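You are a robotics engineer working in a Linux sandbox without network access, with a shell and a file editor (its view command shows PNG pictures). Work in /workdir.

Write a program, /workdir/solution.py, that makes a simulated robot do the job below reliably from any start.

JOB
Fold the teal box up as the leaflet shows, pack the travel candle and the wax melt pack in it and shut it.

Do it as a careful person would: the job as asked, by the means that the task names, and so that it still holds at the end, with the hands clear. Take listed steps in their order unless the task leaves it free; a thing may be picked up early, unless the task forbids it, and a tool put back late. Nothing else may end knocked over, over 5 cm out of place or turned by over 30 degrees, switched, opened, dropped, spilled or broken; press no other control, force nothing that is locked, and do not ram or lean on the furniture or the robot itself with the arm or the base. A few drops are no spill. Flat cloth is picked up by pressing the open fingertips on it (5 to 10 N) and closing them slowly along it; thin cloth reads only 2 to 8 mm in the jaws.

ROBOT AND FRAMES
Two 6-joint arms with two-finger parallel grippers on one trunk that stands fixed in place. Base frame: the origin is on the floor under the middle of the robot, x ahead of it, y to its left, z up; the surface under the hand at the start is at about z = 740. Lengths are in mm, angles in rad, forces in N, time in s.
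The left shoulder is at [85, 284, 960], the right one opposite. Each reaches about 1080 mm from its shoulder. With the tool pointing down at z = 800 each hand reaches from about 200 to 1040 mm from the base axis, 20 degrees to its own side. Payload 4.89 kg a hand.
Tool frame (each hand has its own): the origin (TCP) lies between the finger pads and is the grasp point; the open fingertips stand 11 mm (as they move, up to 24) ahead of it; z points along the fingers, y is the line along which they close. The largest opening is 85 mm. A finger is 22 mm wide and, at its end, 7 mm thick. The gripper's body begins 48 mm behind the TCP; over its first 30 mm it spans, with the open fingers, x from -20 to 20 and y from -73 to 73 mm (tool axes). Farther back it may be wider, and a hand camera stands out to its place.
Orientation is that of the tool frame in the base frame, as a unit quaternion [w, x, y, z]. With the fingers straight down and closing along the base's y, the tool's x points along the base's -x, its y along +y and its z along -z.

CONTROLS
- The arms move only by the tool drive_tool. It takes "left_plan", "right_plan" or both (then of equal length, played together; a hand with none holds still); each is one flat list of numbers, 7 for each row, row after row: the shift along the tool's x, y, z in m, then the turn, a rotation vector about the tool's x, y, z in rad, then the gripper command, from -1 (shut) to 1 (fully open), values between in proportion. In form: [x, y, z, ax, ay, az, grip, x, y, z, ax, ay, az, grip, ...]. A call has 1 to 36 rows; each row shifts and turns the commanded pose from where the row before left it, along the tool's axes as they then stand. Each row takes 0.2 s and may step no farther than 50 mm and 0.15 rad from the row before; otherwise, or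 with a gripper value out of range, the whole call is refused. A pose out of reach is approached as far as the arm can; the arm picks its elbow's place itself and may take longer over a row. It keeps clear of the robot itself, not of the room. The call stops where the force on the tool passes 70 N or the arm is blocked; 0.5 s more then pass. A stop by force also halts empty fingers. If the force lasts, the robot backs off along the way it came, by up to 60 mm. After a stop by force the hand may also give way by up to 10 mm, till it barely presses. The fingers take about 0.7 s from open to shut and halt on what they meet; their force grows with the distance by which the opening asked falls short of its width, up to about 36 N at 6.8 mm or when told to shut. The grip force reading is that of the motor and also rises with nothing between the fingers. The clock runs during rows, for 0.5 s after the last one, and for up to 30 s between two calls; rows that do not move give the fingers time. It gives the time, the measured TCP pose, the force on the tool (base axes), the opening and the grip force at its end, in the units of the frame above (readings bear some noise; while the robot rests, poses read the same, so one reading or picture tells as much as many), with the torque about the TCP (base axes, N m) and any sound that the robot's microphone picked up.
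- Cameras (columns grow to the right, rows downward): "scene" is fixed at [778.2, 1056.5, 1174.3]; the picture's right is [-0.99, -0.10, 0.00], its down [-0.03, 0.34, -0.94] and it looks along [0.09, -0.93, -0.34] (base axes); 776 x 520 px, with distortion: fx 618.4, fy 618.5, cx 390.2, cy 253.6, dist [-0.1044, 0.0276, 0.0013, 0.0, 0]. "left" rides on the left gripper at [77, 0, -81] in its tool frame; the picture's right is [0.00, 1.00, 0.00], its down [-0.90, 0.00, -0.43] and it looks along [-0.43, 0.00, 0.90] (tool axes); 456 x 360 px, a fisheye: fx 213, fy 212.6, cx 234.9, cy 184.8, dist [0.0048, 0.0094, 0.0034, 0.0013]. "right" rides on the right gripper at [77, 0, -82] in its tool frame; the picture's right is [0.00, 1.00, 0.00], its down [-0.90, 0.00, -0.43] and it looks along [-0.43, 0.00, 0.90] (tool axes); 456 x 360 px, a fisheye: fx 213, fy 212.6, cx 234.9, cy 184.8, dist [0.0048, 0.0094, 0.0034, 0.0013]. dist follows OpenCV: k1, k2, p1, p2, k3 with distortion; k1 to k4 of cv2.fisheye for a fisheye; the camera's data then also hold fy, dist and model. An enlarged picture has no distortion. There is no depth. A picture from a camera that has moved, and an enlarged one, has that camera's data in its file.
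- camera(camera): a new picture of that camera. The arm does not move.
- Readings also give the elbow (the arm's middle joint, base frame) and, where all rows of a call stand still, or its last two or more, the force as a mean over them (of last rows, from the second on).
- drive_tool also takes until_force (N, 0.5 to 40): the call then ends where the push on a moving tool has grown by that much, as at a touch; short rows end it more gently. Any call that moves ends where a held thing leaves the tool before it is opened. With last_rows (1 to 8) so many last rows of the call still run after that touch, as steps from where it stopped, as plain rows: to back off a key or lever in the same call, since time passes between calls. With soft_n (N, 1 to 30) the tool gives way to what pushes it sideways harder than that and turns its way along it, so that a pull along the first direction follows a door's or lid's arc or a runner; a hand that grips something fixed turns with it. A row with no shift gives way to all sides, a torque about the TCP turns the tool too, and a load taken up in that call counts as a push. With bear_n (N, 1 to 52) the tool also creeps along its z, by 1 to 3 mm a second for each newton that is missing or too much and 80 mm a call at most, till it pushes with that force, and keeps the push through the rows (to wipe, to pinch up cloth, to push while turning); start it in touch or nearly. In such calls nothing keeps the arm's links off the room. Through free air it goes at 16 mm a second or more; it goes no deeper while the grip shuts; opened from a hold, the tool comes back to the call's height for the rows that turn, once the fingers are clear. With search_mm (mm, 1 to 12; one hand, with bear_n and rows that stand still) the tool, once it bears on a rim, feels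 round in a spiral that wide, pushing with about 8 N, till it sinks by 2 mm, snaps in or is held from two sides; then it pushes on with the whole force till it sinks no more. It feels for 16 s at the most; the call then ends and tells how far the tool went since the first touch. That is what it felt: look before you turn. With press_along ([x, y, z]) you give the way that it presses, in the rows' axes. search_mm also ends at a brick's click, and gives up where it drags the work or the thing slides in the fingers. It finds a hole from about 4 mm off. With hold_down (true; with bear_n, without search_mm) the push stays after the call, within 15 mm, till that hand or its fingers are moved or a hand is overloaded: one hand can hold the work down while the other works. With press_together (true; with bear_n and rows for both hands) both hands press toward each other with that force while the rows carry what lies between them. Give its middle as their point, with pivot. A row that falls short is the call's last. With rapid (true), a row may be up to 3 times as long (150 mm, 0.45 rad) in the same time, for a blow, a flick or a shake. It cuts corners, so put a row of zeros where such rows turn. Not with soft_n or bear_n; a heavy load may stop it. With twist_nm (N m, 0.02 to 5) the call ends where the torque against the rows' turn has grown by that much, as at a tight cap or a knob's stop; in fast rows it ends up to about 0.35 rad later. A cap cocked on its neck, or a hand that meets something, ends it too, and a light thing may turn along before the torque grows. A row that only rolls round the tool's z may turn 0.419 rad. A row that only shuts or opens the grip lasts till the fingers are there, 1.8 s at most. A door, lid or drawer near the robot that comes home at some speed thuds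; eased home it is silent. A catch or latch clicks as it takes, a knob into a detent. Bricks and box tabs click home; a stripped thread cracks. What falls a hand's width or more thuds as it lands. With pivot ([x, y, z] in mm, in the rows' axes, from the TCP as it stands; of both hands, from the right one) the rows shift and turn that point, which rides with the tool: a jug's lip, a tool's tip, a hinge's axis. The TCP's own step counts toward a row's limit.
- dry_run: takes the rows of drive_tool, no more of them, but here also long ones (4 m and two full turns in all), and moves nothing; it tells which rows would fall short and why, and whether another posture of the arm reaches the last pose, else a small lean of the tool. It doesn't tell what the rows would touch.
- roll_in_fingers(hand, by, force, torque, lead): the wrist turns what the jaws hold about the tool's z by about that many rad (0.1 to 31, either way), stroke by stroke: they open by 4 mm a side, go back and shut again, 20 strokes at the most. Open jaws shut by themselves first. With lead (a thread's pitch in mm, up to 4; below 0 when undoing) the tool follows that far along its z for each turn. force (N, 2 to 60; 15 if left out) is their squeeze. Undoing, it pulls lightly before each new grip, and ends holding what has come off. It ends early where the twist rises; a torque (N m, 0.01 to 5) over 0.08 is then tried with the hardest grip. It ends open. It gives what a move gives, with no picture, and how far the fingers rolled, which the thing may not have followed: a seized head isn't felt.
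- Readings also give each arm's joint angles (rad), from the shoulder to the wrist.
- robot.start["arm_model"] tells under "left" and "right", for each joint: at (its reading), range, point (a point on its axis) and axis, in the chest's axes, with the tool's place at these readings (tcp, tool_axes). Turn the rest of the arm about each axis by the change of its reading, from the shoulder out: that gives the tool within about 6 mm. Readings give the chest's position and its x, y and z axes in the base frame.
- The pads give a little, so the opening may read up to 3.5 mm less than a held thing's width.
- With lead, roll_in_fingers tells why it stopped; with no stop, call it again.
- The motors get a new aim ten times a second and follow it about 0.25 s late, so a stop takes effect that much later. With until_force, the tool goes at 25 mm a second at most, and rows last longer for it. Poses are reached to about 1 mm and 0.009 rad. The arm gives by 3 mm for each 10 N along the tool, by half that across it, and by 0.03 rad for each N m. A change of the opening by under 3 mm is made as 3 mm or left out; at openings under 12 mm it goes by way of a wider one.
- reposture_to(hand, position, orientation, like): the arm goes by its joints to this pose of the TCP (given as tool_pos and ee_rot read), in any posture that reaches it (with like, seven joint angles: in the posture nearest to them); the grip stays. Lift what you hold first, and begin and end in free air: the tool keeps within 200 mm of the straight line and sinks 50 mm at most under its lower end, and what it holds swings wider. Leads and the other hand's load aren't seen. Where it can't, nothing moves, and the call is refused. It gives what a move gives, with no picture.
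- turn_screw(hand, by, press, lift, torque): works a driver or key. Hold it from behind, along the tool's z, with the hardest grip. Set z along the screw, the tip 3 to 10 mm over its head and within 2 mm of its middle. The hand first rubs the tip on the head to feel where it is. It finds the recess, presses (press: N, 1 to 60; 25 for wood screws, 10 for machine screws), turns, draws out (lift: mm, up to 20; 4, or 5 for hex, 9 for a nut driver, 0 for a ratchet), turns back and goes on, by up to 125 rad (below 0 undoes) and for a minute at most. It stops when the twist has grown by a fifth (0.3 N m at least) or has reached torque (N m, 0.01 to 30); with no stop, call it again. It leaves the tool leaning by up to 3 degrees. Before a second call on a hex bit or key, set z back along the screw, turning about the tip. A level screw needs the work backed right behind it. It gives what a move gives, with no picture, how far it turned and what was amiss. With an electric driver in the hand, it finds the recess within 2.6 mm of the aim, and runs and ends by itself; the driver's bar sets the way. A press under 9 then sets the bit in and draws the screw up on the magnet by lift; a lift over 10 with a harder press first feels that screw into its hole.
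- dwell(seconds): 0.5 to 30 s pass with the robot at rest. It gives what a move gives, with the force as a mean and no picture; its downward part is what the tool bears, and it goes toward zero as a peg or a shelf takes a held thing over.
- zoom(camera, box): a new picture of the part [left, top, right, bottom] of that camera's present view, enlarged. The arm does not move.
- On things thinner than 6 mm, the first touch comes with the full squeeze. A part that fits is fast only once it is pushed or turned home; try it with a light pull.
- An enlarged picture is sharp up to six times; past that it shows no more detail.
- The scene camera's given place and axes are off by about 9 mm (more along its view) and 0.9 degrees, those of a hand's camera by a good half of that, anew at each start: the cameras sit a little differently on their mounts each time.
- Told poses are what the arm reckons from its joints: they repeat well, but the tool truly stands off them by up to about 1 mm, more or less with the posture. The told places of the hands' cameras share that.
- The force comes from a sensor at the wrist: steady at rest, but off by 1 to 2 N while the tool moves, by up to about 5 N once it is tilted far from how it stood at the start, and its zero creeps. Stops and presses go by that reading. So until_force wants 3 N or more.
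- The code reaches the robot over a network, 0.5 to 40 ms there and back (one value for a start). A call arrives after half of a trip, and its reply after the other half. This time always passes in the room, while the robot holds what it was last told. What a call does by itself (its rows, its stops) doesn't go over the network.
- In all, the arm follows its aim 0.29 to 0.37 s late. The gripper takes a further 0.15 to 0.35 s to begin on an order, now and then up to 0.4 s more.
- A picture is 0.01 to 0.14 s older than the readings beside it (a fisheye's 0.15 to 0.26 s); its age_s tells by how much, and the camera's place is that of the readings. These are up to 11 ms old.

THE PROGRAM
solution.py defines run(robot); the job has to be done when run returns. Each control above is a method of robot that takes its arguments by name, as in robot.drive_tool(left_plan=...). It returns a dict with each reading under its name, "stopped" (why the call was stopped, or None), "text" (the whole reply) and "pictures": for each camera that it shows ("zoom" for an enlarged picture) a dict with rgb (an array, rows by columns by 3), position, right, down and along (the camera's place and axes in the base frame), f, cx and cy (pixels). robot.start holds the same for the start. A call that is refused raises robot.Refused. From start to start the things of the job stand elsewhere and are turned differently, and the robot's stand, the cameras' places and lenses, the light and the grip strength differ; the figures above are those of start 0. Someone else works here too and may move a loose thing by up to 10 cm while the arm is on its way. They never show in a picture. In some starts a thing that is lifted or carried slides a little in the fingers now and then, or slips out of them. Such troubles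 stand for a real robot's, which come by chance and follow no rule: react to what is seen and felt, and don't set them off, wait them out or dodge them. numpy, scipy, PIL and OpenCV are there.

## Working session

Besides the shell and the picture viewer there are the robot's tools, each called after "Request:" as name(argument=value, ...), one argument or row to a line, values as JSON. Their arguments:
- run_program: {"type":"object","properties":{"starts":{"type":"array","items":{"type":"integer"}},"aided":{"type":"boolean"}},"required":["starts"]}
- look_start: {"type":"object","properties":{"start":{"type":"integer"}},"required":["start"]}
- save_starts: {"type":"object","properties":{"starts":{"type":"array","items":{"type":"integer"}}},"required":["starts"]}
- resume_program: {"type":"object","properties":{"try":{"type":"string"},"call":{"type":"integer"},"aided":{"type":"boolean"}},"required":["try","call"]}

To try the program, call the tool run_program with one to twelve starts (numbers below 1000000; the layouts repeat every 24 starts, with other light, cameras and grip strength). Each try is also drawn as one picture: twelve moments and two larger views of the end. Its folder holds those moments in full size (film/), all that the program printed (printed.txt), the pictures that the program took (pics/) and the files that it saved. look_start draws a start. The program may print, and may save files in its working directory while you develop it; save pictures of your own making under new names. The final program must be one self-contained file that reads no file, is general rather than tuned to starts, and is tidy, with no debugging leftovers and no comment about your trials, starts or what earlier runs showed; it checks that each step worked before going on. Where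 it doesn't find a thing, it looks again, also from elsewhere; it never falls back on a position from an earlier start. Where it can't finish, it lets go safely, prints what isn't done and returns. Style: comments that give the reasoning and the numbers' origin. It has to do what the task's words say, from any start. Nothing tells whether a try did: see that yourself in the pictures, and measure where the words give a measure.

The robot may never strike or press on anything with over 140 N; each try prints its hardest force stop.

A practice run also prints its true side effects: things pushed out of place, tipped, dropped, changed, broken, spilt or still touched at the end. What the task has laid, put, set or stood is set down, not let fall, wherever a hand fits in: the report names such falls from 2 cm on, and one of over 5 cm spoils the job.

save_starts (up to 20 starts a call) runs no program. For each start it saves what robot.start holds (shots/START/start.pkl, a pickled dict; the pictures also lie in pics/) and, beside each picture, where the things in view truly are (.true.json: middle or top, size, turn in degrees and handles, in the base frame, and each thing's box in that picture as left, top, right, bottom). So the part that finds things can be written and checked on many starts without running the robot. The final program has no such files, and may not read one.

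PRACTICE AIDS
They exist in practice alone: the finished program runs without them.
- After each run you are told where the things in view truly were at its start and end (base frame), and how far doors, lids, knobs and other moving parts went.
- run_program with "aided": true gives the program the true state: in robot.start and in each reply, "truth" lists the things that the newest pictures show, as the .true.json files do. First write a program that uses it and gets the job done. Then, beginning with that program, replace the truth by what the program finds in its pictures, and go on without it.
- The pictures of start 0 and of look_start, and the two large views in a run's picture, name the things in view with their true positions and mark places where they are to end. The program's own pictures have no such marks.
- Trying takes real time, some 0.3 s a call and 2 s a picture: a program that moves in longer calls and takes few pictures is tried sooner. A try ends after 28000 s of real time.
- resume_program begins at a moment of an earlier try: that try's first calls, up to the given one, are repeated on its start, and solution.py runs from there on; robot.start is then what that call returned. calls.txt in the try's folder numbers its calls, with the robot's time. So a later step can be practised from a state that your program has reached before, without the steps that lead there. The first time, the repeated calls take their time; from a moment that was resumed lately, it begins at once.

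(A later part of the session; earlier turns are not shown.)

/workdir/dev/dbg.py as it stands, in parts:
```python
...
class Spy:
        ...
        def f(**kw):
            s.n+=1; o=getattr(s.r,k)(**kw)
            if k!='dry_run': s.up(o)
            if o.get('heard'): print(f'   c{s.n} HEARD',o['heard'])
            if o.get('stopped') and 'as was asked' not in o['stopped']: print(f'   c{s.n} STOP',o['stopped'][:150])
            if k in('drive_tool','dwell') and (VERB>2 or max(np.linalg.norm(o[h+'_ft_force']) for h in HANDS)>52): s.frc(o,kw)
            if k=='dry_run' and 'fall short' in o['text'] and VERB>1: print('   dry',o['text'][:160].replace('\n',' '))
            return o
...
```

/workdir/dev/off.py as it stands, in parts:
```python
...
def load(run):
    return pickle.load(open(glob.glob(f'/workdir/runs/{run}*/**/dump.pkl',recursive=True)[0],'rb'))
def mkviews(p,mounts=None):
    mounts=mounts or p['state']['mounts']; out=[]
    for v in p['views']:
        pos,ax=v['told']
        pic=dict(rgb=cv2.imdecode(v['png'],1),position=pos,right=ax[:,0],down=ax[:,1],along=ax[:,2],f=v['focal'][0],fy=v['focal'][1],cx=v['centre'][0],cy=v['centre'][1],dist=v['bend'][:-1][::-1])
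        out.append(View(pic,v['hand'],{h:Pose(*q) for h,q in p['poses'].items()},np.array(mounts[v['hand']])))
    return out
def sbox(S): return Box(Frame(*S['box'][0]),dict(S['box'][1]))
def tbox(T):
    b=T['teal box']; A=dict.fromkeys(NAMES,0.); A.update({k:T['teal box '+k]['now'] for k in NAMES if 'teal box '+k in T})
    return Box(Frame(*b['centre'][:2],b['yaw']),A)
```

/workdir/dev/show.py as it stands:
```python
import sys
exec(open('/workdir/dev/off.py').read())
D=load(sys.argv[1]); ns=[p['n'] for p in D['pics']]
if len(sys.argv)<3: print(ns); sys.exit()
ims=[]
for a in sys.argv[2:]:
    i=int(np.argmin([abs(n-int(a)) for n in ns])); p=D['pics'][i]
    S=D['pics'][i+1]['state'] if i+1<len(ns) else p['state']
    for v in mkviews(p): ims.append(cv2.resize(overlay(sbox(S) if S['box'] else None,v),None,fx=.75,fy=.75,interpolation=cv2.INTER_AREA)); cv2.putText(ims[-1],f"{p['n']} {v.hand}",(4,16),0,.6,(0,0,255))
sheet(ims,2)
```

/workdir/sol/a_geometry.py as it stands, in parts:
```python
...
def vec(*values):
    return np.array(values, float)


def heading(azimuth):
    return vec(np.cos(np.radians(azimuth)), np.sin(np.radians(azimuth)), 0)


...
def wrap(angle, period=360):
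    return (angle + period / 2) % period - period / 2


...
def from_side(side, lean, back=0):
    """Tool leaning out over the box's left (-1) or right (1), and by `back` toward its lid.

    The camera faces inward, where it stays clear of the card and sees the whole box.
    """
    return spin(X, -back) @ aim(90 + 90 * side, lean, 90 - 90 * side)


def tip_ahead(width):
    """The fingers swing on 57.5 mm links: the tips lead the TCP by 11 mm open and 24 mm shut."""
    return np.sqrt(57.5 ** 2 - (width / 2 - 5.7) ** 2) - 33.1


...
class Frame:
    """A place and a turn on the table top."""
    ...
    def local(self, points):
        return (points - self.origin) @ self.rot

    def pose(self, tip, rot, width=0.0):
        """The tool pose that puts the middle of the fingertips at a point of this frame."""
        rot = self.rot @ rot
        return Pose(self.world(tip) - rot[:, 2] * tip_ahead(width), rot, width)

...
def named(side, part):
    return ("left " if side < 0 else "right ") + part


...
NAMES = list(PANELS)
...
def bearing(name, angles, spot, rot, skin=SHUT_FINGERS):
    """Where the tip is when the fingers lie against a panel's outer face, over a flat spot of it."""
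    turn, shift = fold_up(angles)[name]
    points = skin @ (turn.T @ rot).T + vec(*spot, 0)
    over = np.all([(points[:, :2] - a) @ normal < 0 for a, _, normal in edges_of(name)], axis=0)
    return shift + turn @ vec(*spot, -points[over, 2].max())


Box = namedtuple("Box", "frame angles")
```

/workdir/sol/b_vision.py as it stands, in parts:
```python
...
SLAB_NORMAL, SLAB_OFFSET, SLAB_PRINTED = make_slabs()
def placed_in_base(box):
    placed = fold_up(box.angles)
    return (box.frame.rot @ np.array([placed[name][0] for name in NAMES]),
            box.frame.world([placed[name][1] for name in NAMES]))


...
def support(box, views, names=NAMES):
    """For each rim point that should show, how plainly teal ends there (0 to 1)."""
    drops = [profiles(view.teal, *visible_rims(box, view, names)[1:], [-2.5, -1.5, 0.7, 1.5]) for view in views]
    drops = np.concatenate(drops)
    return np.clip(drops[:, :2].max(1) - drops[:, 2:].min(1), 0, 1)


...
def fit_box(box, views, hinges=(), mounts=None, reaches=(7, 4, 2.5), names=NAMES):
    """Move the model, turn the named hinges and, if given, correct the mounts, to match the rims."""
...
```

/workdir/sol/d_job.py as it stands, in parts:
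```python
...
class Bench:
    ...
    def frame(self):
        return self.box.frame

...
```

Request:
run_program(
  starts=[4,13,1,6],
  aided=true,
)

```text
start 4: the program ran to its end; ended at 406 s after 229 calls; force stops 0; side effects: gift post roll is still touched; picture: runs/043_start4/film.png
truly, at the start (base frame, mm): teal box middle [694.0, 57.0, 741.0], turned -86.0 degrees; travel candle middle [719.0, 297.0, 754.0], turned 152.0 degrees; teal box inside top [695.0, 57.0, 743.0], turned -86.0 degrees; wax melt pack middle [886.0, -186.0, 751.0], turned -28.0 degrees; teal box right side middle [701.0, -45.0, 741.0], turned to 0.0 degrees (shut 90.0, open 0.0); teal box right front ear middle [614.0, -50.0, 741.0], turned to -0.0 degrees (shut 90.0, open 0.0); teal box left front ear middle [600.0, 153.0, 741.0], turned to -0.0 degrees (shut 90.0, open 0.0); teal box right back ear middle [784.0, -39.0, 741.0], turned to 0.0 degrees (shut 90.0, open 0.0); teal box left side middle [687.0, 159.0, 741.0], turned to 0.0 degrees (shut 90.0, open 0.0); teal box left back ear middle [770.0, 165.0, 741.0], turned to 0.0 degrees (shut 90.0, open 0.0); teal box right lid wing middle [866.0, -23.0, 741.0], turned to 0.0 degrees (shut 90.0, open 0.0); teal box front wall middle [609.0, 51.0, 741.0], turned to -0.0 degrees (shut 90.0, open 0.0); teal box wall top middle [585.0, 50.0, 741.0], turned to -0.0 degrees (shut 90.0, open 0.0); teal box inner wall middle [562.0, 48.0, 741.0], turned to 0.0 degrees (shut 90.0, open 0.0); teal box back wall middle [778.0, 63.0, 741.0], turned to -0.0 degrees (shut 90.0, open 0.0); teal box left lid wing middle [854.0, 161.0, 741.0], turned to 0.0 degrees (shut 90.0, open 0.0)
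truly, at the end (base frame, mm): teal box middle [634.0, -1.0, 742.0], turned 90.0 degrees; travel candle middle [586.0, 340.0, 754.0], turned 152.0 degrees; teal box inside top [632.0, -1.0, 743.0], turned 90.0 degrees; wax melt pack middle [589.0, -343.0, 751.0], turned -28.0 degrees; teal box inner wall middle [691.0, -1.0, 763.0], turned to 92.1 degrees (shut 90.0, open 0.0); teal box wall top middle [695.0, -1.0, 783.0], turned to 86.9 degrees (shut 90.0, open 0.0); teal box right side middle [634.0, 80.0, 762.0], turned to 90.7 degrees (shut 90.0, open 0.0); teal box front wall middle [698.0, -1.0, 762.0], turned to 89.3 degrees (shut 90.0, open 0.0); teal box back wall middle [549.0, -1.0, 742.0], turned to -0.2 degrees (shut 90.0, open 0.0); teal box left side middle [634.0, -83.0, 762.0], turned to 89.8 degrees (shut 90.0, open 0.0); teal box right back ear middle [554.0, 94.0, 762.0], turned to -36.0 degrees (shut 90.0, open 0.0); teal box left back ear middle [552.0, -93.0, 762.0], turned to -26.7 degrees (shut 90.0, open 0.0); teal box lid middle [470.0, -1.0, 741.0], turned to -0.0 degrees (shut 90.0, open 0.0); teal box right lid wing middle [467.0, 91.0, 741.0], turned to -0.0 degrees (shut 90.0, open 0.0); teal box left lid wing middle [467.0, -93.0, 741.0], turned to 0.0 degrees (shut 90.0, open 0.0); teal box lid flap middle [395.0, -1.0, 741.0], turned to 0.0 degrees (shut 90.0, open 0.0)
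truly, parts that move: teal box right side turns from 90 (shut) to 0 (open) degrees: 0 at the start, 0 to 157.7 on the way, 90.7 at the end; teal box right front ear turns from 90 (shut) to 0 (open) degrees: -0 at the start, -69 to 156.3 on the way, 89.5 at the end; teal box left front ear turns from 90 (shut) to 0 (open) degrees: -0 at the start, -57.6 to 155 on the way, 89.5 at the end; teal box right back ear turns from 90 (shut) to 0 (open) degrees: 0 at the start, -69 to 0 on the way, -36 at the end; teal box left side turns from 90 (shut) to 0 (open) degrees: 0 at the start, 0 to 154.4 on the way, 89.8 at the end; teal box left back ear turns from 90 (shut) to 0 (open) degrees: 0 at the start, -57.6 to 0 on the way, -26.7 at the end; teal box right lid wing turns from 90 (shut) to 0 (open) degrees: 0 at the start, 0 to 0 on the way, -0 at the end; teal box front wall turns from 90 (shut) to 0 (open) degrees: -0 at the start, -0.1 to 90.8 on the way, 89.3 at the end
-1,-7,37) R(121,-95,-17)w0 F(1,-2,-1) box(490,1,-90) LS81 RS84 LF88 RF90 FW-0 WT-0 IW-0
   c174 t299 L(-11,19,8)w0 F(-4,-6,37) R(72,-77,33)w0 F(2,-7,-2) box(490,2,-91) LS81 RS84 LF90 RF91 FW91 WT1 IW-0
   c175 t303 L(-11,19,8)w0 F(-3,-5,37) R(72,-77,33)w0 F(3,-5,-3) box(491,2,-91) LS81 RS84 LF90 RF91 FW91 WT1 IW-0
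   c176 t308 L(-11,20,8)w0 F(-7,-7,37) R(24,-92,74)w45 F(1,-2,-0) box(489,4,-94) LS81 RS84 LF90 RF90 FW90 WT4 IW4
   c177 t311 L(-11,20,8)w0 F(-7,-6,37) R(21,-52,23)w46 F(-0,0,5) box(489,4,-94) LS91 RS91 LF94 RF94 FW91 WT98 IW31
   c178 t314 L(-11,20,8)w0 F(-6,-6,37) R(21,-55,7)w45 F(1,2,2) box(489,4,-94) LS91 RS91 LF92 RF92 FW91 WT98 IW46
   c179 t316 L(-11,20,8)w0 F(-6,-6,37) R(21,-53,6)w29 F(0,2,0) box(489,4,-94) LS91 RS91 LF90 RF90 FW90 WT98 IW57
   c180 t319 L(-10,20,8)w0 F(-7,-3,39) R(22,-61,8)w10 F(6,-7,3) box(491,4,-93) LS90 RS91 LF90 RF90 FW90 WT71 IW110
   c181 t321 L(-11,20,8)w0 F(-7,-3,39) R(19,-60,8)w30 F(0,-1,-1) box(491,3,-93) LS90 RS91 LF90 RF90 FW90 WT76 IW103
   c182 t322 L(-11,20,8)w0 F(-7,-3,38) R(19,-60,88)w30 F(1,-1,-1) box(491,3,-93) LS90 RS91 LF90 RF90 FW90 WT77 IW102
   c183 t325 L(-157,-19,87)w0 F(-1,-1,-1) R(161,1,99)w0 F(1,-2,-1) box(490,3,-93) LS90 RS91 LF90 RF90 FW90 WT77 IW102
c185 t325 loc (8,4,-93) sup0.78/657 err(-0.8,-1.2,0.1) LB-27[-29] RB-36
## 5 press its tabs home c185 t325 real1646
c197 t354 loc (151,-1,-270) sup0.96/446 err(-0.2,-1.2,0.0) LB-27[-31] RB-36
   c202 HEARD click, click
## 6 turn in the back ears c204 t366 real1829
   c209 TROUBLE at hold:982 < hold:1317 < fold:1051 < until:1022 < turn_in_ears:1057 < <lambda>:1228 < <lambda>:1341
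c209 t373 trouble (151,-1,-270) err(0.2,0.5,0.1) LB-27 RB-36
Could not turn in the back ears: the card was not where the hand felt for it
c214 t381 loc (154,-1,-270) sup0.95/439 err(0.1,-1.8,-0.0) LB-27[-30] RB-36
   c219 TROUBLE at hold:982 < hold:1317 < fold:1051 < until:1022 < turn_in_ears:1057 < <lambda>:1228 < <lambda>:1341
c219 t390 trouble (152,-1,-270) err(0.2,1.1,0.0) LB-27 RB-36
Could not turn in the back ears: the card was not where the hand felt for it
c224 t398 loc (154,-1,-270) sup0.96/432 err(0.1,-1.3,0.0) LB-27[-30] RB-36
   c229 TROUBLE at hold:982 < hold:1317 < fold:1051 < until:1022 < turn_in_ears:1057 < <lambda>:1228 < <lambda>:1341
c229 t406 trouble (152,-1,-270) err(0.2,0.8,0.0) LB-27 RB-36
FAILED RuntimeError('the card was not where the hand felt for it')
one:1346 < attempt:1242 < run:1348
c229 t406 end (152,-1,-270) err(0.2,0.8,0.0) LB-27 RB-36

start 13: the program ran to its end; ended at 190 s after 139 calls; force stops 0; side effects: gift post is still touched; picture: runs/043_start13/film.png
truly, at the start (base frame, mm): teal box middle [777.0, 95.0, 741.0], turned 22.0 degrees; travel candle middle [1005.0, 93.0, 754.0], turned 119.0 degrees; teal box inside top [776.0, 96.0, 743.0], turned 22.0 degrees; wax melt pack middle [1002.0, -79.0, 751.0], turned 88.0 degrees; teal box lid flap middle [686.0, 316.0, 741.0], turned to 0.0 degrees (shut 90.0, open 0.0); teal box lid middle [714.0, 247.0, 741.0], turned to -0.0 degrees (shut 90.0, open 0.0); teal box right lid wing middle [799.0, 284.0, 741.0], turned to 0.0 degrees (shut 90.0, open 0.0); teal box left lid wing middle [628.0, 215.0, 741.0], turned to 0.0 degrees (shut 90.0, open 0.0); teal box back wall middle [744.0, 173.0, 741.0], turned to -0.0 degrees (shut 90.0, open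 0.0); teal box left front ear middle [715.0, -24.0, 741.0], turned to -0.0 degrees (shut 90.0, open 0.0); teal box right back ear middle [839.0, 211.0, 741.0], turned to 0.0 degrees (shut 90.0, open 0.0); teal box left back ear middle [650.0, 134.0, 741.0], turned to 0.0 degrees (shut 90.0, open 0.0); teal box inner wall middle [826.0, -27.0, 741.0], turned to 0.0 degrees (shut 90.0, open 0.0); teal box wall top middle [818.0, -6.0, 741.0], turned to -0.0 degrees (shut 90.0, open 0.0); teal box front wall middle [809.0, 16.0, 741.0], turned to -0.0 degrees (shut 90.0, open 0.0); teal box right side middle [871.0, 133.0, 741.0], turned to 0.0 degrees (shut 90.0, open 0.0)
truly, at the end (base frame, mm): teal box middle [636.0, 9.0, 741.0], turned -89.0 degrees; travel candle middle [735.0, 461.0, 754.0], turned 119.0 degrees; teal box inside top [637.0, 9.0, 743.0], turned -89.0 degrees; wax melt pack middle [735.0, -340.0, 751.0], turned 89.0 degrees; teal box back wall middle [720.0, 10.0, 741.0], turned to 0.0 degrees (shut 90.0, open 0.0); teal box left side middle [634.0, 111.0, 742.0], turned to 0.0 degrees (shut 90.0, open 0.0); teal box left back ear middle [718.0, 112.0, 742.0], turned to 0.0 degrees (shut 90.0, open 0.0); teal box front wall middle [551.0, 8.0, 741.0], turned to -0.1 degrees (shut 90.0, open 0.0); teal box right side middle [637.0, -93.0, 742.0], turned to 0.0 degrees (shut 90.0, open 0.0); teal box wall top middle [527.0, 8.0, 741.0], turned to -0.0 degrees (shut 90.0, open 0.0); teal box left front ear middle [548.0, 110.0, 742.0], turned to 0.0 degrees (shut 90.0, open 0.0); teal box right back ear middle [721.0, -92.0, 742.0], turned to 0.0 degrees (shut 90.0, open 0.0); teal box lid middle [800.0, 11.0, 742.0], turned to -0.0 degrees (shut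 90.0, open 0.0); teal box right front ear middle [551.0, -94.0, 742.0], turned to 0.0 degrees (shut 90.0, open 0.0); teal box left lid wing middle [801.0, 103.0, 742.0], turned to 0.0 degrees (shut 90.0, open 0.0); teal box inner wall middle [504.0, 7.0, 741.0], turned to 0.0 degrees (shut 90.0, open 0.0)
truly, parts that move: teal box lid flap turns from 90 (shut) to 0 (open) degrees: 0 at the start, 0 to 0 on the way, 0 at the end; teal box lid turns from 90 (shut) to 0 (open) degrees: -0 at the start, -0 to -0 on the way, -0 at the end; teal box right lid wing turns from 90 (shut) to 0 (open) degrees: 0 at the start, 0 to 0 on the way, 0 at the end; teal box left lid wing turns from 90 (shut) to 0 (open) degrees: 0 at the start, 0 to 0 on the way, 0 at the end; teal box back wall turns from 90 (shut) to 0 (open) degrees: -0 at the start, -0 to -0 on the way, 0 at the end; teal box left front ear turns from 90 (shut) to 0 (open) degrees: -0 at the start, -0 to -0 on the way, 0 at the end; teal box right back ear turns from 90 (shut) to 0 (open) degrees: 0 at the start, 0 to 0 on the way, 0 at the end; teal box left back ear turns from 90 (shut) to 0 (open) degrees: 0 at the start, 0 to 0 on the way, 0 at the end
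## 0 find the box and the goods c0 t0 real0
c10 t14 survey edge 628.0 (148,96,22) err(-0.6,1.3,0.2)
   mounts {'left': [-2.0, -0.7, -4.8, -0.7, 0.8, 0.2], 'right': [-2.5, 1.4, 6.2, -0.3, 1.0, -0.2]}
   c10 items tra[1008.0, 90.0] err[3.0, -3.0] z14 wax[1002.0, -76.0] err[0.0, 3.0],2 z11
## 1 put the goods aside c10 t14 real49
   c25 picked wax melt pack right w42.2 F8.2 lean28
   c32 items tra[1008.0, 90.0] err[3.0, -3.0] z14 wax[739.0, -340.0] err[4.0, -0.0],1 z11
   c42 picked travel candle left w52.7 F20.6 lean28
   c49 items tra[735.0, 458.0] err[0.0, -3.0] z14 wax[739.0, -340.0] err[4.0, -0.0],1 z11
## 2 raise the sides c49 t68 real260
c58 t71 loc (148,95,22) sup0.94/557 err(-0.5,0.6,0.5)
c68 t89 loc (114,-39,-5) sup0.95/584 err(-0.4,0.4,0.4)
c82 t108 loc (65,-47,-44) sup0.88/472 err(-0.6,-0.5,-0.2)
c95 t127 loc (7,-12,-83) sup0.91/457 err(0.2,-0.2,0.5)
c108 t140 loc (8,-2,-89) sup0.89/486 err(0.5,0.1,0.1)
   c115 TROUBLE at hold:988 < hold:1317 < fold:1033 < until:1022 < raise_sides:1042
c115 t151 trouble (8,-2,-89) err(-0.1,-0.1,0.2)
Could not raise the sides: the box was moved
   c127 TROUBLE at hold:988 < hold:1317 < fold:1033 < until:1022 < raise_sides:1042
c127 t171 trouble (8,4,-89) err(0.4,0.2,0.0)
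Could not raise the sides: the box was moved
   c139 TROUBLE at hold:988 < hold:1317 < fold:1033 < until:1022 < raise_sides:1042
c139 t190 trouble (7,9,-89) err(-0.1,-0.7,-0.1)
FAILED RuntimeError('the box was moved')
one:1346 < attempt:1242 < run:1348
c139 t190 end (7,9,-89) err(-0.1,-0.7,-0.1)

start 1: the program ran to its end; ended at 198 s after 147 calls; force stops 0; side effects: gift post is still touched; picture: runs/043_start1/film.png
truly, at the start (base frame, mm): teal box middle [758.0, 51.0, 741.0], turned 20.0 degrees; travel candle middle [919.0, 281.0, 754.0], turned -113.0 degrees; teal box inside top [758.0, 52.0, 743.0], turned 20.0 degrees; wax melt pack middle [1036.0, 7.0, 751.0], turned -150.0 degrees; teal box lid flap middle [675.0, 275.0, 741.0], turned to 0.0 degrees (shut 90.0, open 0.0); teal box right lid wing middle [786.0, 239.0, 741.0], turned to 0.0 degrees (shut 90.0, open 0.0); teal box lid middle [701.0, 205.0, 741.0], turned to -0.0 degrees (shut 90.0, open 0.0); teal box left lid wing middle [614.0, 175.0, 741.0], turned to 0.0 degrees (shut 90.0, open 0.0); teal box right back ear middle [824.0, 165.0, 741.0], turned to 0.0 degrees (shut 90.0, open 0.0); teal box back wall middle [729.0, 130.0, 741.0], turned to -0.0 degrees (shut 90.0, open 0.0); teal box left front ear middle [693.0, -66.0, 741.0], turned to -0.0 degrees (shut 90.0, open 0.0); teal box left back ear middle [634.0, 94.0, 741.0], turned to 0.0 degrees (shut 90.0, open 0.0); teal box right side middle [854.0, 86.0, 741.0], turned to 0.0 degrees (shut 90.0, open 0.0); teal box left side middle [663.0, 15.0, 741.0], turned to 0.0 degrees (shut 90.0, open 0.0); leaflet middle [1103.0, 351.0, 873.0], turned -91.0 degrees; teal box inner wall middle [805.0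, -73.0, 741.0], turned to 0.0 degrees (shut 90.0, open 0.0)
truly, at the end (base frame, mm): teal box middle [587.0, 8.0, 741.0], turned -90.0 degrees; travel candle middle [686.0, 400.0, 754.0], turned -112.0 degrees; teal box inside top [589.0, 8.0, 743.0], turned -90.0 degrees; wax melt pack middle [769.0, 519.0, 751.0], turned -131.0 degrees; teal box back wall middle [672.0, 8.0, 741.0], turned to 0.0 degrees (shut 90.0, open 0.0); teal box left side middle [587.0, 110.0, 742.0], turned to 0.0 degrees (shut 90.0, open 0.0); teal box left back ear middle [671.0, 110.0, 742.0], turned to 0.0 degrees (shut 90.0, open 0.0); teal box front wall middle [502.0, 8.0, 741.0], turned to -0.0 degrees (shut 90.0, open 0.0); teal box right side middle [587.0, -94.0, 742.0], turned to 0.0 degrees (shut 90.0, open 0.0); teal box left front ear middle [500.0, 110.0, 742.0], turned to 0.0 degrees (shut 90.0, open 0.0); teal box wall top middle [478.0, 8.0, 741.0], turned to -0.0 degrees (shut 90.0, open 0.0); teal box right back ear middle [671.0, -94.0, 742.0], turned to 0.0 degrees (shut 90.0, open 0.0); teal box lid middle [751.0, 8.0, 742.0], turned to -0.0 degrees (shut 90.0, open 0.0); teal box right front ear middle [501.0, -94.0, 742.0], turned to 0.0 degrees (shut 90.0, open 0.0); teal box left lid wing middle [754.0, 101.0, 742.0], turned to 0.0 degrees (shut 90.0, open 0.0); teal box inner wall middle [455.0, 8.0, 741.0], turned to 0.0 degrees (shut 90.0, open 0.0)
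truly, parts that move: teal box lid flap turns from 90 (shut) to 0 (open) degrees: 0 at the start, 0 to 0 on the way, 0 at the end; teal box right lid wing turns from 90 (shut) to 0 (open) degrees: 0 at the start, 0 to 0 on the way, 0 at the end; teal box lid turns from 90 (shut) to 0 (open) degrees: -0 at the start, -0 to -0 on the way, -0 at the end; teal box left lid wing turns from 90 (shut) to 0 (open) degrees: 0 at the start, 0 to 0 on the way, 0 at the end; teal box right back ear turns from 90 (shut) to 0 (open) degrees: 0 at the start, 0 to 0 on the way, 0 at the end; teal box back wall turns from 90 (shut) to 0 (open) degrees: -0 at the start, -0 to -0 on the way, 0 at the end; teal box left front ear turns from 90 (shut) to 0 (open) degrees: -0 at the start, -0 to -0 on the way, 0 at the end; teal box left back ear turns from 90 (shut) to 0 (open) degrees: 0 at the start, 0 to 0 on the way, 0 at the end
## 0 find the box and the goods c0 t0 real0
c10 t14 survey edge 578.0 (181,51,21) err(0.6,-0.1,0.5)
   mounts {'left': [-1.0, -5.9, -6.8, -0.8, -0.0, -0.1], 'right': [0.7, 0.5, 0.9, -0.2, -0.3, -0.2]}
   c10 items tra[924.0, 284.0] err[5.0, 4.0] z14 wax[1039.0, 5.0] err[3.0, -2.0],-0 z11
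## 1 put the goods aside c10 t14 real55
   c17 picked travel candle left w52.8 F17.1 lean0
   c24 items tra[688.0, 398.0] err[2.0, -2.0] z14 wax[1039.0, 5.0] err[3.0, -2.0],-0 z11
   c51 picked wax melt pack left w41.5 F16.6 lean45
   c58 items tra[688.0, 398.0] err[2.0, -2.0] z14 wax[768.0, 518.0] err[-1.0, -1.0],0 z11
## 2 raise the sides c58 t72 real296
c67 t76 loc (179,51,20) sup0.96/565 err(-0.5,0.4,0.5)
c76 t93 loc (106,-44,-7) sup0.90/595 err(-0.3,0.6,0.0)
c90 t116 loc (52,-30,-66) sup0.93/467 err(-0.9,-0.2,-0.1)
c103 t132 loc (12,-4,-88) sup0.91/428 err(0.2,0.2,-0.2)
c116 t146 loc (9,-1,-90) sup0.88/508 err(0.1,1.0,-0.5)
   c123 TROUBLE at hold:988 < hold:1317 < fold:1033 < until:1022 < raise_sides:1042
c123 t157 trouble (10,-1,-89) err(0.3,0.7,0.6)
Could not raise the sides: the box was moved
   c135 TROUBLE at hold:988 < hold:1317 < fold:1033 < until:1022 < raise_sides:1042
c135 t178 trouble (10,3,-90) err(0.7,1.2,0.4)
Could not raise the sides: the box was moved
   c147 TROUBLE at hold:988 < hold:1317 < fold:1033 < until:1022 < raise_sides:1042
c147 t198 trouble (10,8,-90) err(0.3,1.0,0.2)
FAILED RuntimeError('the box was moved')
one:1346 < attempt:1242 < run:1348
c147 t198 end (10,8,-90) err(0.3,1.0,0.2)

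start 6: the program ran to its end; ended at 430 s after 233 calls; force stops 0; side effects: gift post roll is still touched; picture: runs/043_start6/film.png
truly, at the start (base frame, mm): teal box middle [726.0, -68.0, 741.0], turned 153.0 degrees; travel candle middle [995.0, -157.0, 754.0], turned -23.0 degrees; teal box inside top [725.0, -69.0, 743.0], turned 153.0 degrees; wax melt pack middle [963.0, -33.0, 751.0], turned -175.0 degrees; teal box left lid wing middle [733.0, -258.0, 741.0], turned to 0.0 degrees (shut 90.0, open 0.0); teal box lid flap middle [618.0, -282.0, 741.0], turned to 0.0 degrees (shut 90.0, open 0.0); teal box lid middle [652.0, -215.0, 741.0], turned to -0.0 degrees (shut 90.0, open 0.0); teal box left back ear middle [779.0, -188.0, 741.0], turned to 0.0 degrees (shut 90.0, open 0.0); teal box back wall middle [688.0, -143.0, 741.0], turned to -0.0 degrees (shut 90.0, open 0.0); teal box right lid wing middle [569.0, -176.0, 741.0], turned to 0.0 degrees (shut 90.0, open 0.0); teal box right front ear middle [673.0, 55.0, 741.0], turned to -0.0 degrees (shut 90.0, open 0.0); teal box right side middle [634.0, -22.0, 741.0], turned to 0.0 degrees (shut 90.0, open 0.0); teal box left side middle [817.0, -113.0, 741.0], turned to 0.0 degrees (shut 90.0, open 0.0); teal box right back ear middle [597.0, -97.0, 741.0], turned to 0.0 degrees (shut 90.0, open 0.0); teal box front wall middle [763.0, 8.0, 741.0], turned to -0.0 degrees (shut 90.0, open 0.0); teal box wall top middle [774.0, 30.0, 741.0], turned to -0.0 degrees (shut 90.0, open 0.0)
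truly, at the end (base frame, mm): teal box middle [730.0, -1.0, 745.0], turned 90.0 degrees; travel candle middle [766.0, -521.0, 754.0], turned -22.0 degrees; teal box inside top [728.0, -1.0, 747.0], turned 90.0 degrees; wax melt pack middle [689.0, -400.0, 751.0], turned 167.0 degrees; teal box inner wall middle [788.0, -1.0, 762.0], turned to 83.9 degrees (shut 90.0, open 0.0); teal box wall top middle [793.0, -1.0, 782.0], turned to 95.1 degrees (shut 90.0, open 0.0); teal box right side middle [731.0, 81.0, 766.0], turned to 89.7 degrees (shut 90.0, open 0.0); teal box front wall middle [795.0, -1.0, 762.0], turned to 89.3 degrees (shut 90.0, open 0.0); teal box back wall middle [645.0, -1.0, 750.0], turned to -0.3 degrees (shut 90.0, open 0.0); teal box left side middle [731.0, -82.0, 766.0], turned to 90.4 degrees (shut 90.0, open 0.0); teal box right back ear middle [649.0, 89.0, 770.0], turned to -21.8 degrees (shut 90.0, open 0.0); teal box left back ear middle [650.0, -93.0, 770.0], turned to -28.2 degrees (shut 90.0, open 0.0); teal box lid middle [566.0, -1.0, 754.0], turned to 0.0 degrees (shut 90.0, open 0.0); teal box left lid wing middle [563.0, -93.0, 754.0], turned to 0.0 degrees (shut 90.0, open 0.0); teal box right lid wing middle [563.0, 91.0, 754.0], turned to 0.0 degrees (shut 90.0, open 0.0); teal box lid flap middle [491.0, -1.0, 758.0], turned to 0.0 degrees (shut 90.0, open 0.0)
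truly, parts that move: teal box left lid wing turns from 90 (shut) to 0 (open) degrees: 0 at the start, 0 to 0 on the way, 0 at the end; teal box lid flap turns from 90 (shut) to 0 (open) degrees: 0 at the start, 0 to 0 on the way, 0 at the end; teal box lid turns from 90 (shut) to 0 (open) degrees: -0 at the start, -0 to 0.1 on the way, 0 at the end; teal box left back ear turns from 90 (shut) to 0 (open) degrees: 0 at the start, -59.9 to 0 on the way, -28.2 at the end; teal box back wall turns from 90 (shut) to 0 (open) degrees: -0 at the start, -0.5 to 0.1 on the way, -0.3 at the end; teal box right lid wing turns from 90 (shut) to 0 (open) degrees: 0 at the start, 0 to 0 on the way, 0 at the end; teal box right front ear turns from 90 (shut) to 0 (open) degrees: -0 at the start, -48.4 to 151.7 on the way, 89.5 at the end; teal box right side turns from 90 (shut) to 0 (open) degrees: 0 at the start, 0 to 151.7 on the way, 89.7 at the end
1,-77,34)w0 F(2,-6,-4) box(593,2,-92) LS82 RS81 LF90 RF90 FW91 WT1 IW-0
   c160 t283 L(-11,18,8)w0 F(-2,-6,37) R(71,-78,34)w0 F(2,-5,-3) box(594,1,-92) LS82 RS81 LF90 RF90 FW91 WT1 IW-0
   c161 t288 L(-10,20,7)w0 F(-5,-6,37) R(24,-92,74)w45 F(1,-2,-0) box(592,4,-95) LS82 RS81 LF90 RF90 FW90 WT4 IW3
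   c162 t292 L(-10,19,7)w0 F(-4,-5,37) R(22,-54,24)w46 F(1,2,6) box(593,4,-95) LS91 RS91 LF93 RF93 FW91 WT98 IW30
   c163 t295 L(-10,20,7)w0 F(-4,-5,37) R(22,-56,7)w45 F(1,3,2) box(593,4,-95) LS91 RS91 LF91 RF91 FW91 WT98 IW48
   c164 t297 L(-10,20,7)w0 F(-3,-5,36) R(21,-55,6)w29 F(1,3,-1) box(593,4,-95) LS91 RS91 LF90 RF90 FW89 WT97 IW58
   c165 t300 L(-10,19,7)w0 F(-3,-1,35) R(21,-61,8)w10 F(6,-6,0) box(595,3,-94) LS91 RS90 LF90 RF90 FW90 WT71 IW109
   c166 t302 L(-10,19,7)w0 F(-2,-1,38) R(20,-60,8)w30 F(0,0,-1) box(595,3,-94) LS90 RS90 LF90 RF90 FW90 WT76 IW102
   c167 t303 L(-10,19,7)w0 F(-2,-1,38) R(20,-60,90)w30 F(1,-0,-1) box(595,3,-94) LS90 RS90 LF90 RF90 FW90 WT77 IW102
   c168 t307 L(-157,-20,86)w0 F(1,-1,0) R(162,-0,99)w0 F(0,-1,-1) box(593,3,-94) LS90 RS90 LF90 RF90 FW90 WT77 IW102
c170 t307 loc (14,4,266) sup0.79/625 err(-0.6,0.2,-0.3) LB-28 RB-22
## 5 press its tabs home c170 t307 real1569
c182 t337 loc (149,2,90) sup0.95/523 err(0.6,0.8,0.3) LB-28 RB-22[-25]
   c187 HEARD click, click
## 6 turn in the back ears c189 t349 real1755
   c196 TROUBLE at hold:988 < hold:1317 < fold:1051 < until:1022 < turn_in_ears:1057 < <lambda>:1228 < <lambda>:1341
c196 t359 trouble (150,2,90) err(1.2,2.8,0.5) tilt2 LB-28 RB-22 WT94[88] IW85[92]
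Could not turn in the back ears: the box was moved
c201 t368 loc (156,10,91) sup0.95/534 err(0.9,0.7,-0.4) LB-28 RB-22[-25] WT95[88] IW84[92]
   c208 TROUBLE at hold:988 < hold:1317 < fold:1051 < until:1022 < turn_in_ears:1057 < <lambda>:1228 < <lambda>:1341
c208 t379 trouble (155,10,91) err(1.3,2.6,-0.3) tilt2 LB-28 RB-22 WT95[88] IW84[92]
Could not turn in the back ears: the box was moved
c213 t388 loc (161,17,91) sup0.95/533 err(1.1,-0.1,0.5) LB-28 RB-22[-25] WT95[88] IW84[92]
c228 t419 loc (149,-0,90) sup0.95/521 err(0.8,0.5,0.1) LB-28 RB-22[-24] WT93[88] IW86[92]
   c233 TROUBLE at hold:988 < hold:1317 < fold:1051 < until:1022 < turn_in_ears:1057 < <lambda>:1228 < <lambda>:1341
c233 t430 trouble (149,-0,90) err(0.8,1.5,0.1) tilt3 LB-28 RB-22[-24] WT95[88] IW84[92]
FAILED RuntimeError('the box was moved')
one:1346 < attempt:1242 < run:1348
c233 t430 end (149,-0,90) err(0.8,1.5,0.1) tilt3 LB-28 RB-22[-24] WT95[88] IW84[92]
```

```bash
cd /workdir; cat > dev/t4.py <<'E'
exec(open('/workdir/dev/off.py').read())
for run in('043_start13','043_start1/','043_start6','043_start4'):
    D=pickle.load(open(glob.glob(f'/workdir/runs/{run}'.rstrip('/')+'/dump.pkl')[0],'rb'))
    for p in D['pics']:
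        if len(p['views'])==1 and p['n']>D['states'][2][0]:
            V=mkviews(p); b=sbox(p['state']); f=fit_box(b,V,p['state']['loose']); sp=support(f,V)>.4; t=tbox(p['truth'])
            print(run,p['n'],V[0].hand,len(sp),round(sp.mean(),2),np.round(t.frame.local(f.frame.origin)[:2],1),round(wrap(f.frame.yaw-t.frame.yaw),1),'prior sup',(support(b,V)>.4).mean().round(2))
E
python3 dev/t4.py; python3 dev/show.py 043_start13 115 108; grep -v "^   c" runs/043_start4/printed.txt | head -22; grep -v "^   c" runs/043_start6/printed.txt | head -22
```

```text
043_start13 115 left 162 0.67 [ 1.2 -2.1] 0.2 prior sup 0.76
043_start13 127 left 162 0.69 [ 1.8 -2.5] 0.0 prior sup 0.71
043_start13 139 left 162 0.69 [ 1.2 -2.8] -0.1 prior sup 0.76
043_start1/ 123 left 164 0.6 [2.8 4.6] 0.8 prior sup 0.27
043_start1/ 135 left 168 0.67 [3.7 5.2] 0.7 prior sup 0.14
043_start1/ 147 left 166 0.58 [3.3 5.1] 0.5 prior sup 0.17
043_start6 97 left 164 0.82 [-0.6 -1.1] -0.1 prior sup 0.84
043_start6 112 right 161 0.7 [-2.9 -0.9] -0.0 prior sup 0.7
043_start6 127 right 136 0.83 [-1.8 -0.2] -0.3 prior sup 0.78
043_start6 142 left 139 0.88 [-0.1 -1.6] 0.3 prior sup 0.77
043_start6 157 left 104 0.82 [ 1.9 -2.2] 0.7 prior sup 0.49
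043_start6 196 left 168 0.45 [-1.4  1.2] 1.5 prior sup 0.15
043_start6 208 left 168 0.45 [-1.6  1.2] 0.7 prior sup 0.1
043_start6 233 left 169 0.4 [-2.4  0.5] 1.9 prior sup 0.08
043_start4 70 left 160 0.83 [-2.7 -0.4] 0.3 prior sup 0.72
043_start4 85 right 151 0.87 [2.7 1.3] 0.6 prior sup 0.33
043_start4 100 right 128 0.88 [2.2 0.5] 0.6 prior sup 0.42
043_start4 115 left 134 0.82 [-1.4 -1. ] -0.3 prior sup 0.58
043_start4 157 left 104 0.88 [-1.2 -0.9] 0.2 prior sup 0.68
043_start4 172 left 92 0.85 [-1.4 -1.2] 0.1 prior sup 0.54
## 0 find the box and the goods c0 t0 real0
c10 t14 survey edge 481.0 (214,58,-86) err(-0.7,0.9,-0.1)
   mounts {'left': [3.0, 10.4, -5.4, 0.2, 0.1, -0.1], 'right': [-5.2, 9.1, 10.5, 0.2, 0.5, 0.4]}
## 1 put the goods aside c10 t14 real53
solution.py:1327: RuntimeWarning: invalid value encountered in arccos
  h=Folder.pick(s,item); print(f'   c{s.robot.n} picked {item.name} {h} w{s.arms.width(h)} F{s.arms.last[h+"_finger_force"]} lean{np.degrees(np.arccos(-s.arms.sent[h].rot[2,2])):.0f}'); return h
## 2 raise the sides c37 t64 real256
c41 t68 loc (215,57,-86) sup0.79/427 err(-0.1,2.2,-0.1)
c50 t83 loc (29,0,-86) sup0.77/472 err(-0.4,1.4,0.5)
c63 t96 loc (11,0,-90) sup0.83/455 err(-1.0,2.0,0.4)
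c70 t107 held (9,0,-90) sup0.72/160 err(-1.0,-0.0,0.4)
c78 t130 loc (11,1,-90) sup0.89/675 err(-1.1,0.5,0.2) RS91[87] RF-36 RB-36
c85 t139 held (10,1,-90) sup0.33/153 err(-1.0,0.2,0.2) RS91[87] RF-36 RB-36
c93 t162 loc (12,-0,-90) sup0.95/669 err(-0.8,0.6,0.4) LS89[87] RS91[88] LF-27 RF-36 LB-27[-29] RB-36
## 3 turn in the front ears c93 t162 real846
c100 t171 held (11,-0,-90) sup0.42/130 err(-0.7,-0.6,0.4) LS89[86] RS91[88] LF-27 RF-36 LB-27[-29] RB-36
c108 t192 loc (13,-1,-89) sup0.95/663 err(-0.4,1.2,-0.5) LS81[79] RS91[88] LF88 RF-36 LB-27[-29] RB-36
c115 t201 held (13,-1,-89) sup0.58/136 err(-0.2,0.3,-0.4) LS81[79] RS91[88] LF88 RF-36 LB-27[-29] RB-36
c123 t222 loc (32,-4,-74) sup0.91/620 err(-0.2,0.7,-0.4) LS81[79] RS92[89] LF88[86] RF54 LB-27 RB-36
c139 t240 loc (12,-3,-88) sup0.78/326 err(1.9,1.2,0.8) LS81[84] RS91[94] LF88 RF54[52] LB-27 RB-36
c152 t253 loc (9,-1,-89) sup0.84/330 err(1.7,1.1,0.5) LS81[83] RS91[94] LF88 RF54[52] LB-27 RB-36
c157 t264 held (9,-1,-89) sup0.68/105 err(1.7,1.1,0.5) LS81[83] RS91[94] LF88 RF54[52] LB-27 RB-36
## 0 find the box and the goods c0 t0 real0
c10 t14 survey edge 579.0 (146,-68,153) err(0.9,0.7,0.3)
   mounts {'left': [0.4, -3.1, -2.7, -0.0, -0.7, 0.0], 'right': [3.3, -0.9, -2.5, -0.2, -0.3, -0.3]}
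## 1 put the goods aside c10 t14 real53
## 2 raise the sides c48 t73 real291
c53 t77 loc (146,-66,153) sup0.93/459 err(1.8,-1.4,0.3)
c63 t96 loc (92,34,203) sup0.94/530 err(0.9,-0.8,0.1)
c77 t118 loc (8,15,261) sup0.91/469 err(-1.0,-1.6,-0.4)
c90 t133 loc (9,3,269) sup0.87/506 err(-1.6,-0.2,-0.1)
c97 t144 held (9,2,269) sup0.84/164 err(-0.7,-0.3,-0.1)
c105 t168 loc (10,2,269) sup0.93/662 err(-1.0,0.2,-0.2) RS88 RF-22 RB-22
c112 t177 held (10,2,269) sup0.70/160 err(-1.0,0.4,-0.2) RS88 RF-22 RB-22
c120 t201 loc (12,1,269) sup0.95/664 err(-0.4,-0.1,-0.1) LS89 RS88 LF-28 RF-22 LB-28 RB-22
## 3 turn in the front ears c120 t201 real1089
c127 t211 held (12,1,269) sup0.77/135 err(-0.3,0.0,-0.1) LS89 RS88 LF-28 RF-22 LB-28 RB-22
c135 t232 loc (13,1,269) sup0.96/650 err(-0.9,0.4,0.1) LS82 RS88 LF88 RF-22 LB-28 RB-22
c142 t241 held (13,1,269) sup0.77/142 err(-1.0,0.4,0.1) LS82 RS88 LF88 RF-22 LB-28 RB-22
c150 t263 loc (14,1,269) sup0.94/635 err(-0.1,-0.2,-0.1) LS82 RS81 LF88 RF87 LB-28 RB-22
## 4 roll the front wall over c150 t263 real1361
c153 t265 loc (14,1,269) sup0.96/636 err(-0.3,-0.0,0.0) LS82 RS81 LF88 RF87 LB-28 RB-22
c157 t272 held (14,1,269) sup0.49/103 err(-0.3,-0.0,0.0) LS82 RS81 LF88 RF87 LB-28 RB-22
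c170 t307 loc (14,4,266) sup0.79/625 err(-0.6,0.2,-0.3) LB-28 RB-22
```

View /workdir/pics/sheet.png

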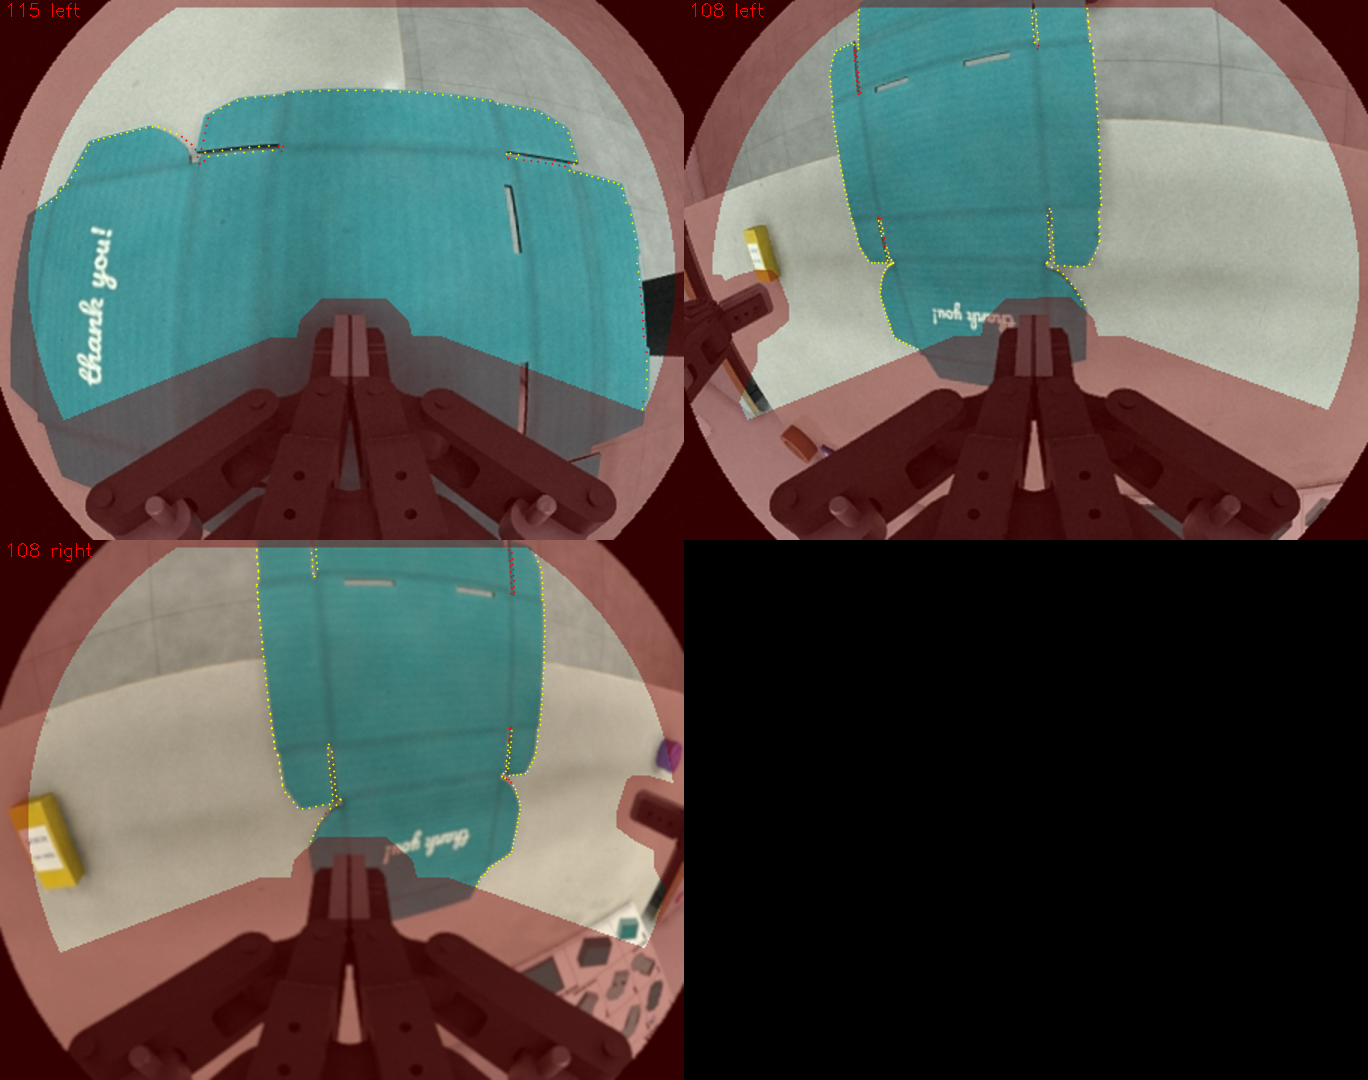

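```bash
cd /workdir; cat > dev/skin.py <<'E'
import functools
@functools.lru_cache(None)
def skin(w):
    """gripper surface points in the tool frame and their part labels"""
    tip=tip_ahead(w); P=[];L=[]
    def bar(a,b,hx,r,lab):
        a,b=vec(*a),vec(*b); d=b-a; n=vec(d[1],-d[0])/np.linalg.norm(d)
        for t in np.linspace(0,1,int(np.linalg.norm(d)/4)+2):
            for u in(-1,0,1):
                for x in np.linspace(-hx,hx,5):
                    y,z=a+t*d+u*r*n
                    for s in(-1,1): P.append((x,s*y,z)); L.append(lab)
    h=w/2
    bar((h+3.5,tip),(h+3.5,tip-37),11,3.5,'pad'); bar((h+7,tip-7),(h+12,tip-14),7,2,'back'); bar((h+12,tip-14),(h+14,tip-40),7,3,'back')
    pin=(h+25.5,tip-51); bar((h+8,tip-44),pin,14,6,'link')
    ang=np.radians(46*(1-w/85)); drv=(30.6+31.5*np.cos(ang)+3.76*np.sin(ang),-83.6+31.5*np.sin(ang)-3.76*np.cos(ang))
    bar(pin,drv,12,7,'link'); bar((h+7,tip-45),(13,-77),19.5,6,'link'); bar(drv,(30,-84),12,7,'link')
    for z in np.arange(-66,-240,-12):
        for a in range(0,360,20): P.append((*(heading(a)[:2]*(38 if z>-140 else 45)),z)); L.append('body')
    for x in np.linspace(-21,21,6):
        for y in np.linspace(-21,21,6):
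            for z in(0,-23): P.append(vec(77,0,-81)+x*vec(.9,0,.43)+y*Y+z*vec(-.43,0,.9)); L.append('cam')
    for x in(-45,-65):
        for y in(-20,0,20):
            for z in(-90,-110,-130): P.append((x,y,z)); L.append('pack')
    return np.array(P),np.array(L)
def boxgap(box,pose,skip=(),parts=None):
    P,L=skin(round(float(np.clip(pose.width,0,85))))
    if parts: m=np.isin(L,parts); P,L=P[m],L[m]
    P=P@pose.rot.T+pose.tcp; R,t=placed_in_base(box); best=(1e9,)
    for i,n in enumerate(NAMES):
        if n in skip: continue
        d=(((P-t[i])@R[i])@SLAB_NORMAL[i].T-SLAB_OFFSET[i]).max(1); k=d.argmin()
        if d[k]<best[0]: best=(round(float(d[k]),1),str(L[k]),n)
    return best
def handgap(a,b):
    from scipy.spatial import cKDTree
    A,B=[skin(round(float(p.width)))[0]@p.rot.T+p.tcp for p in(a,b)]
    return round(float(cKDTree(A).query(B)[0].min()),1)
E
cat > dev/t5.py <<'E'
exec(open('/workdir/dev/off.py').read()); exec(open('/workdir/dev/skin.py').read())
F=Frame(600,0,-90); A=dict.fromkeys(NAMES,0.)
locked={**A,**{named(s,p):90 for s in(-1,1) for p in('side','front ear')},'front wall':90,'wall top':90,'inner wall':90,'left back ear':90}
front={**A,'left side':90,'right side':90,'left front ear':90}
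def earpose(end,a,angles,side=1):
    rot=from_side(side, np.interp(a, [90, 150], [20, 5]), end * np.interp(a, [90, 150], [20, 5])); name=named(side,'front ear' if end<0 else 'back ear')
    return F.pose(bearing(name,{**angles,name:a},(side*100,end*98),rot),rot)
for end,ang in((1,locked),(-1,front)):
    E=[earpose(end,a,ang) for a in(90,120,140,160)]; out=[]
    for x,y,lean,back in itertools.product((-5,-15,-25,-35),(-10,0,10) if end>0 else (15,20,25),(15,25,35),(0,10,20,30)):
        p=F.pose((x,y,3),from_side(-1,lean,-end*back)); g=boxgap(Box(F,ang),p,('base',)); hg=min(handgap(p,e) for e in E)
        out.append((min(g[0]*1.5,hg),x,y,lean,back,g,hg))
    for o in sorted(out,key=lambda o:-o[0])[:6]: print(end,o)
    for x,y,lean,back in((-15,5-15*end,35,18),(-20,-12*end,35,0),(-10,25,35,0)):
        p=F.pose((x,y,3),from_side(-1,lean,-end*back)); print('  used',x,y,lean,back,boxgap(Box(F,ang),p,('base',)),min(handgap(p,e) for e in E))
E
python3 dev/t5.py
```

```text
1 (12.450000000000001, -25, 10, 25, 10, (8.3, 'link', 'wall top'), 12.6)
1 (10.0, -25, -10, 25, 0, (6.9, 'link', 'wall top'), 10.0)
1 (9.3, -35, 0, 15, 10, (6.2, 'link', 'inner wall'), 10.2)
1 (8.0, -15, 10, 25, 10, (8.3, 'link', 'wall top'), 8.0)
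1 (7.8, -35, -10, 15, 0, (9.5, 'link', 'wall top'), 7.8)
1 (7.6, -15, -10, 25, 0, (6.9, 'link', 'wall top'), 7.6)
  used -15 -10 35 18 (-1.3, 'link', 'front wall') 34.7
  used -20 -12 35 0 (2.5, 'link', 'wall top') 12.1
  used -10 25 35 0 (-0.9, 'link', 'left back ear') 0.4
-1 (28.799999999999997, -5, 15, 15, 30, (19.2, 'back', 'back wall'), 32.3)
-1 (24.900000000000002, -15, 15, 15, 30, (16.6, 'body', 'left side'), 32.2)
-1 (24.450000000000003, -5, 25, 15, 20, (16.3, 'back', 'back wall'), 26.8)
-1 (24.450000000000003, -15, 25, 15, 20, (16.3, 'back', 'back wall'), 26.3)
-1 (24.450000000000003, -25, 25, 15, 20, (16.3, 'back', 'back wall'), 26.0)
-1 (24.299999999999997, -5, 20, 15, 30, (16.2, 'back', 'back wall'), 36.4)
  used -15 20 35 18 (5.0, 'link', 'left side') 35.7
  used -20 12 35 0 (5.0, 'link', 'left side') 12.2
  used -10 25 35 0 (10.7, 'link', 'left side') 24.7
```

```bash
cd /workdir; sed -i 's/end \* np.interp(a, \[90, 150\], \[20, 5\]))/end*20)/' dev/t5.py; python3 dev/t5.py
```

```text
1 (15.149999999999999, -25, 0, 25, 0, (10.1, 'link', 'left side'), 23.3)
1 (14.549999999999999, -25, 10, 25, 0, (9.7, 'link', 'left back ear'), 18.4)
1 (13.6, -15, 10, 25, 0, (9.7, 'link', 'left back ear'), 13.6)
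1 (13.4, -15, 0, 25, 0, (12.4, 'link', 'inner wall'), 13.4)
1 (13.350000000000001, -5, 0, 35, 0, (8.9, 'link', 'wall top'), 27.3)
1 (12.450000000000001, -15, 10, 25, 10, (8.3, 'link', 'wall top'), 17.9)
  used -15 -10 35 18 (-1.3, 'link', 'front wall') 44.0
  used -20 -12 35 0 (2.5, 'link', 'wall top') 39.1
  used -10 25 35 0 (-0.9, 'link', 'left back ear') 4.2
-1 (34.8, -5, 15, 15, 20, (23.2, 'back', 'back wall'), 38.7)
-1 (34.8, -15, 15, 15, 20, (23.2, 'back', 'back wall'), 38.9)
-1 (29.549999999999997, -5, 20, 15, 20, (19.7, 'back', 'back wall'), 43.7)
-1 (29.549999999999997, -15, 20, 15, 20, (19.7, 'back', 'back wall'), 43.9)
-1 (29.25, -5, 25, 25, 10, (19.5, 'back', 'back wall'), 33.4)
-1 (29.0, -5, 20, 25, 10, (22.8, 'link', 'left side'), 29.0)
  used -15 20 35 18 (5.0, 'link', 'left side') 49.9
  used -20 12 35 0 (5.0, 'link', 'left side') 39.1
  used -10 25 35 0 (10.7, 'link', 'left side') 39.2
```

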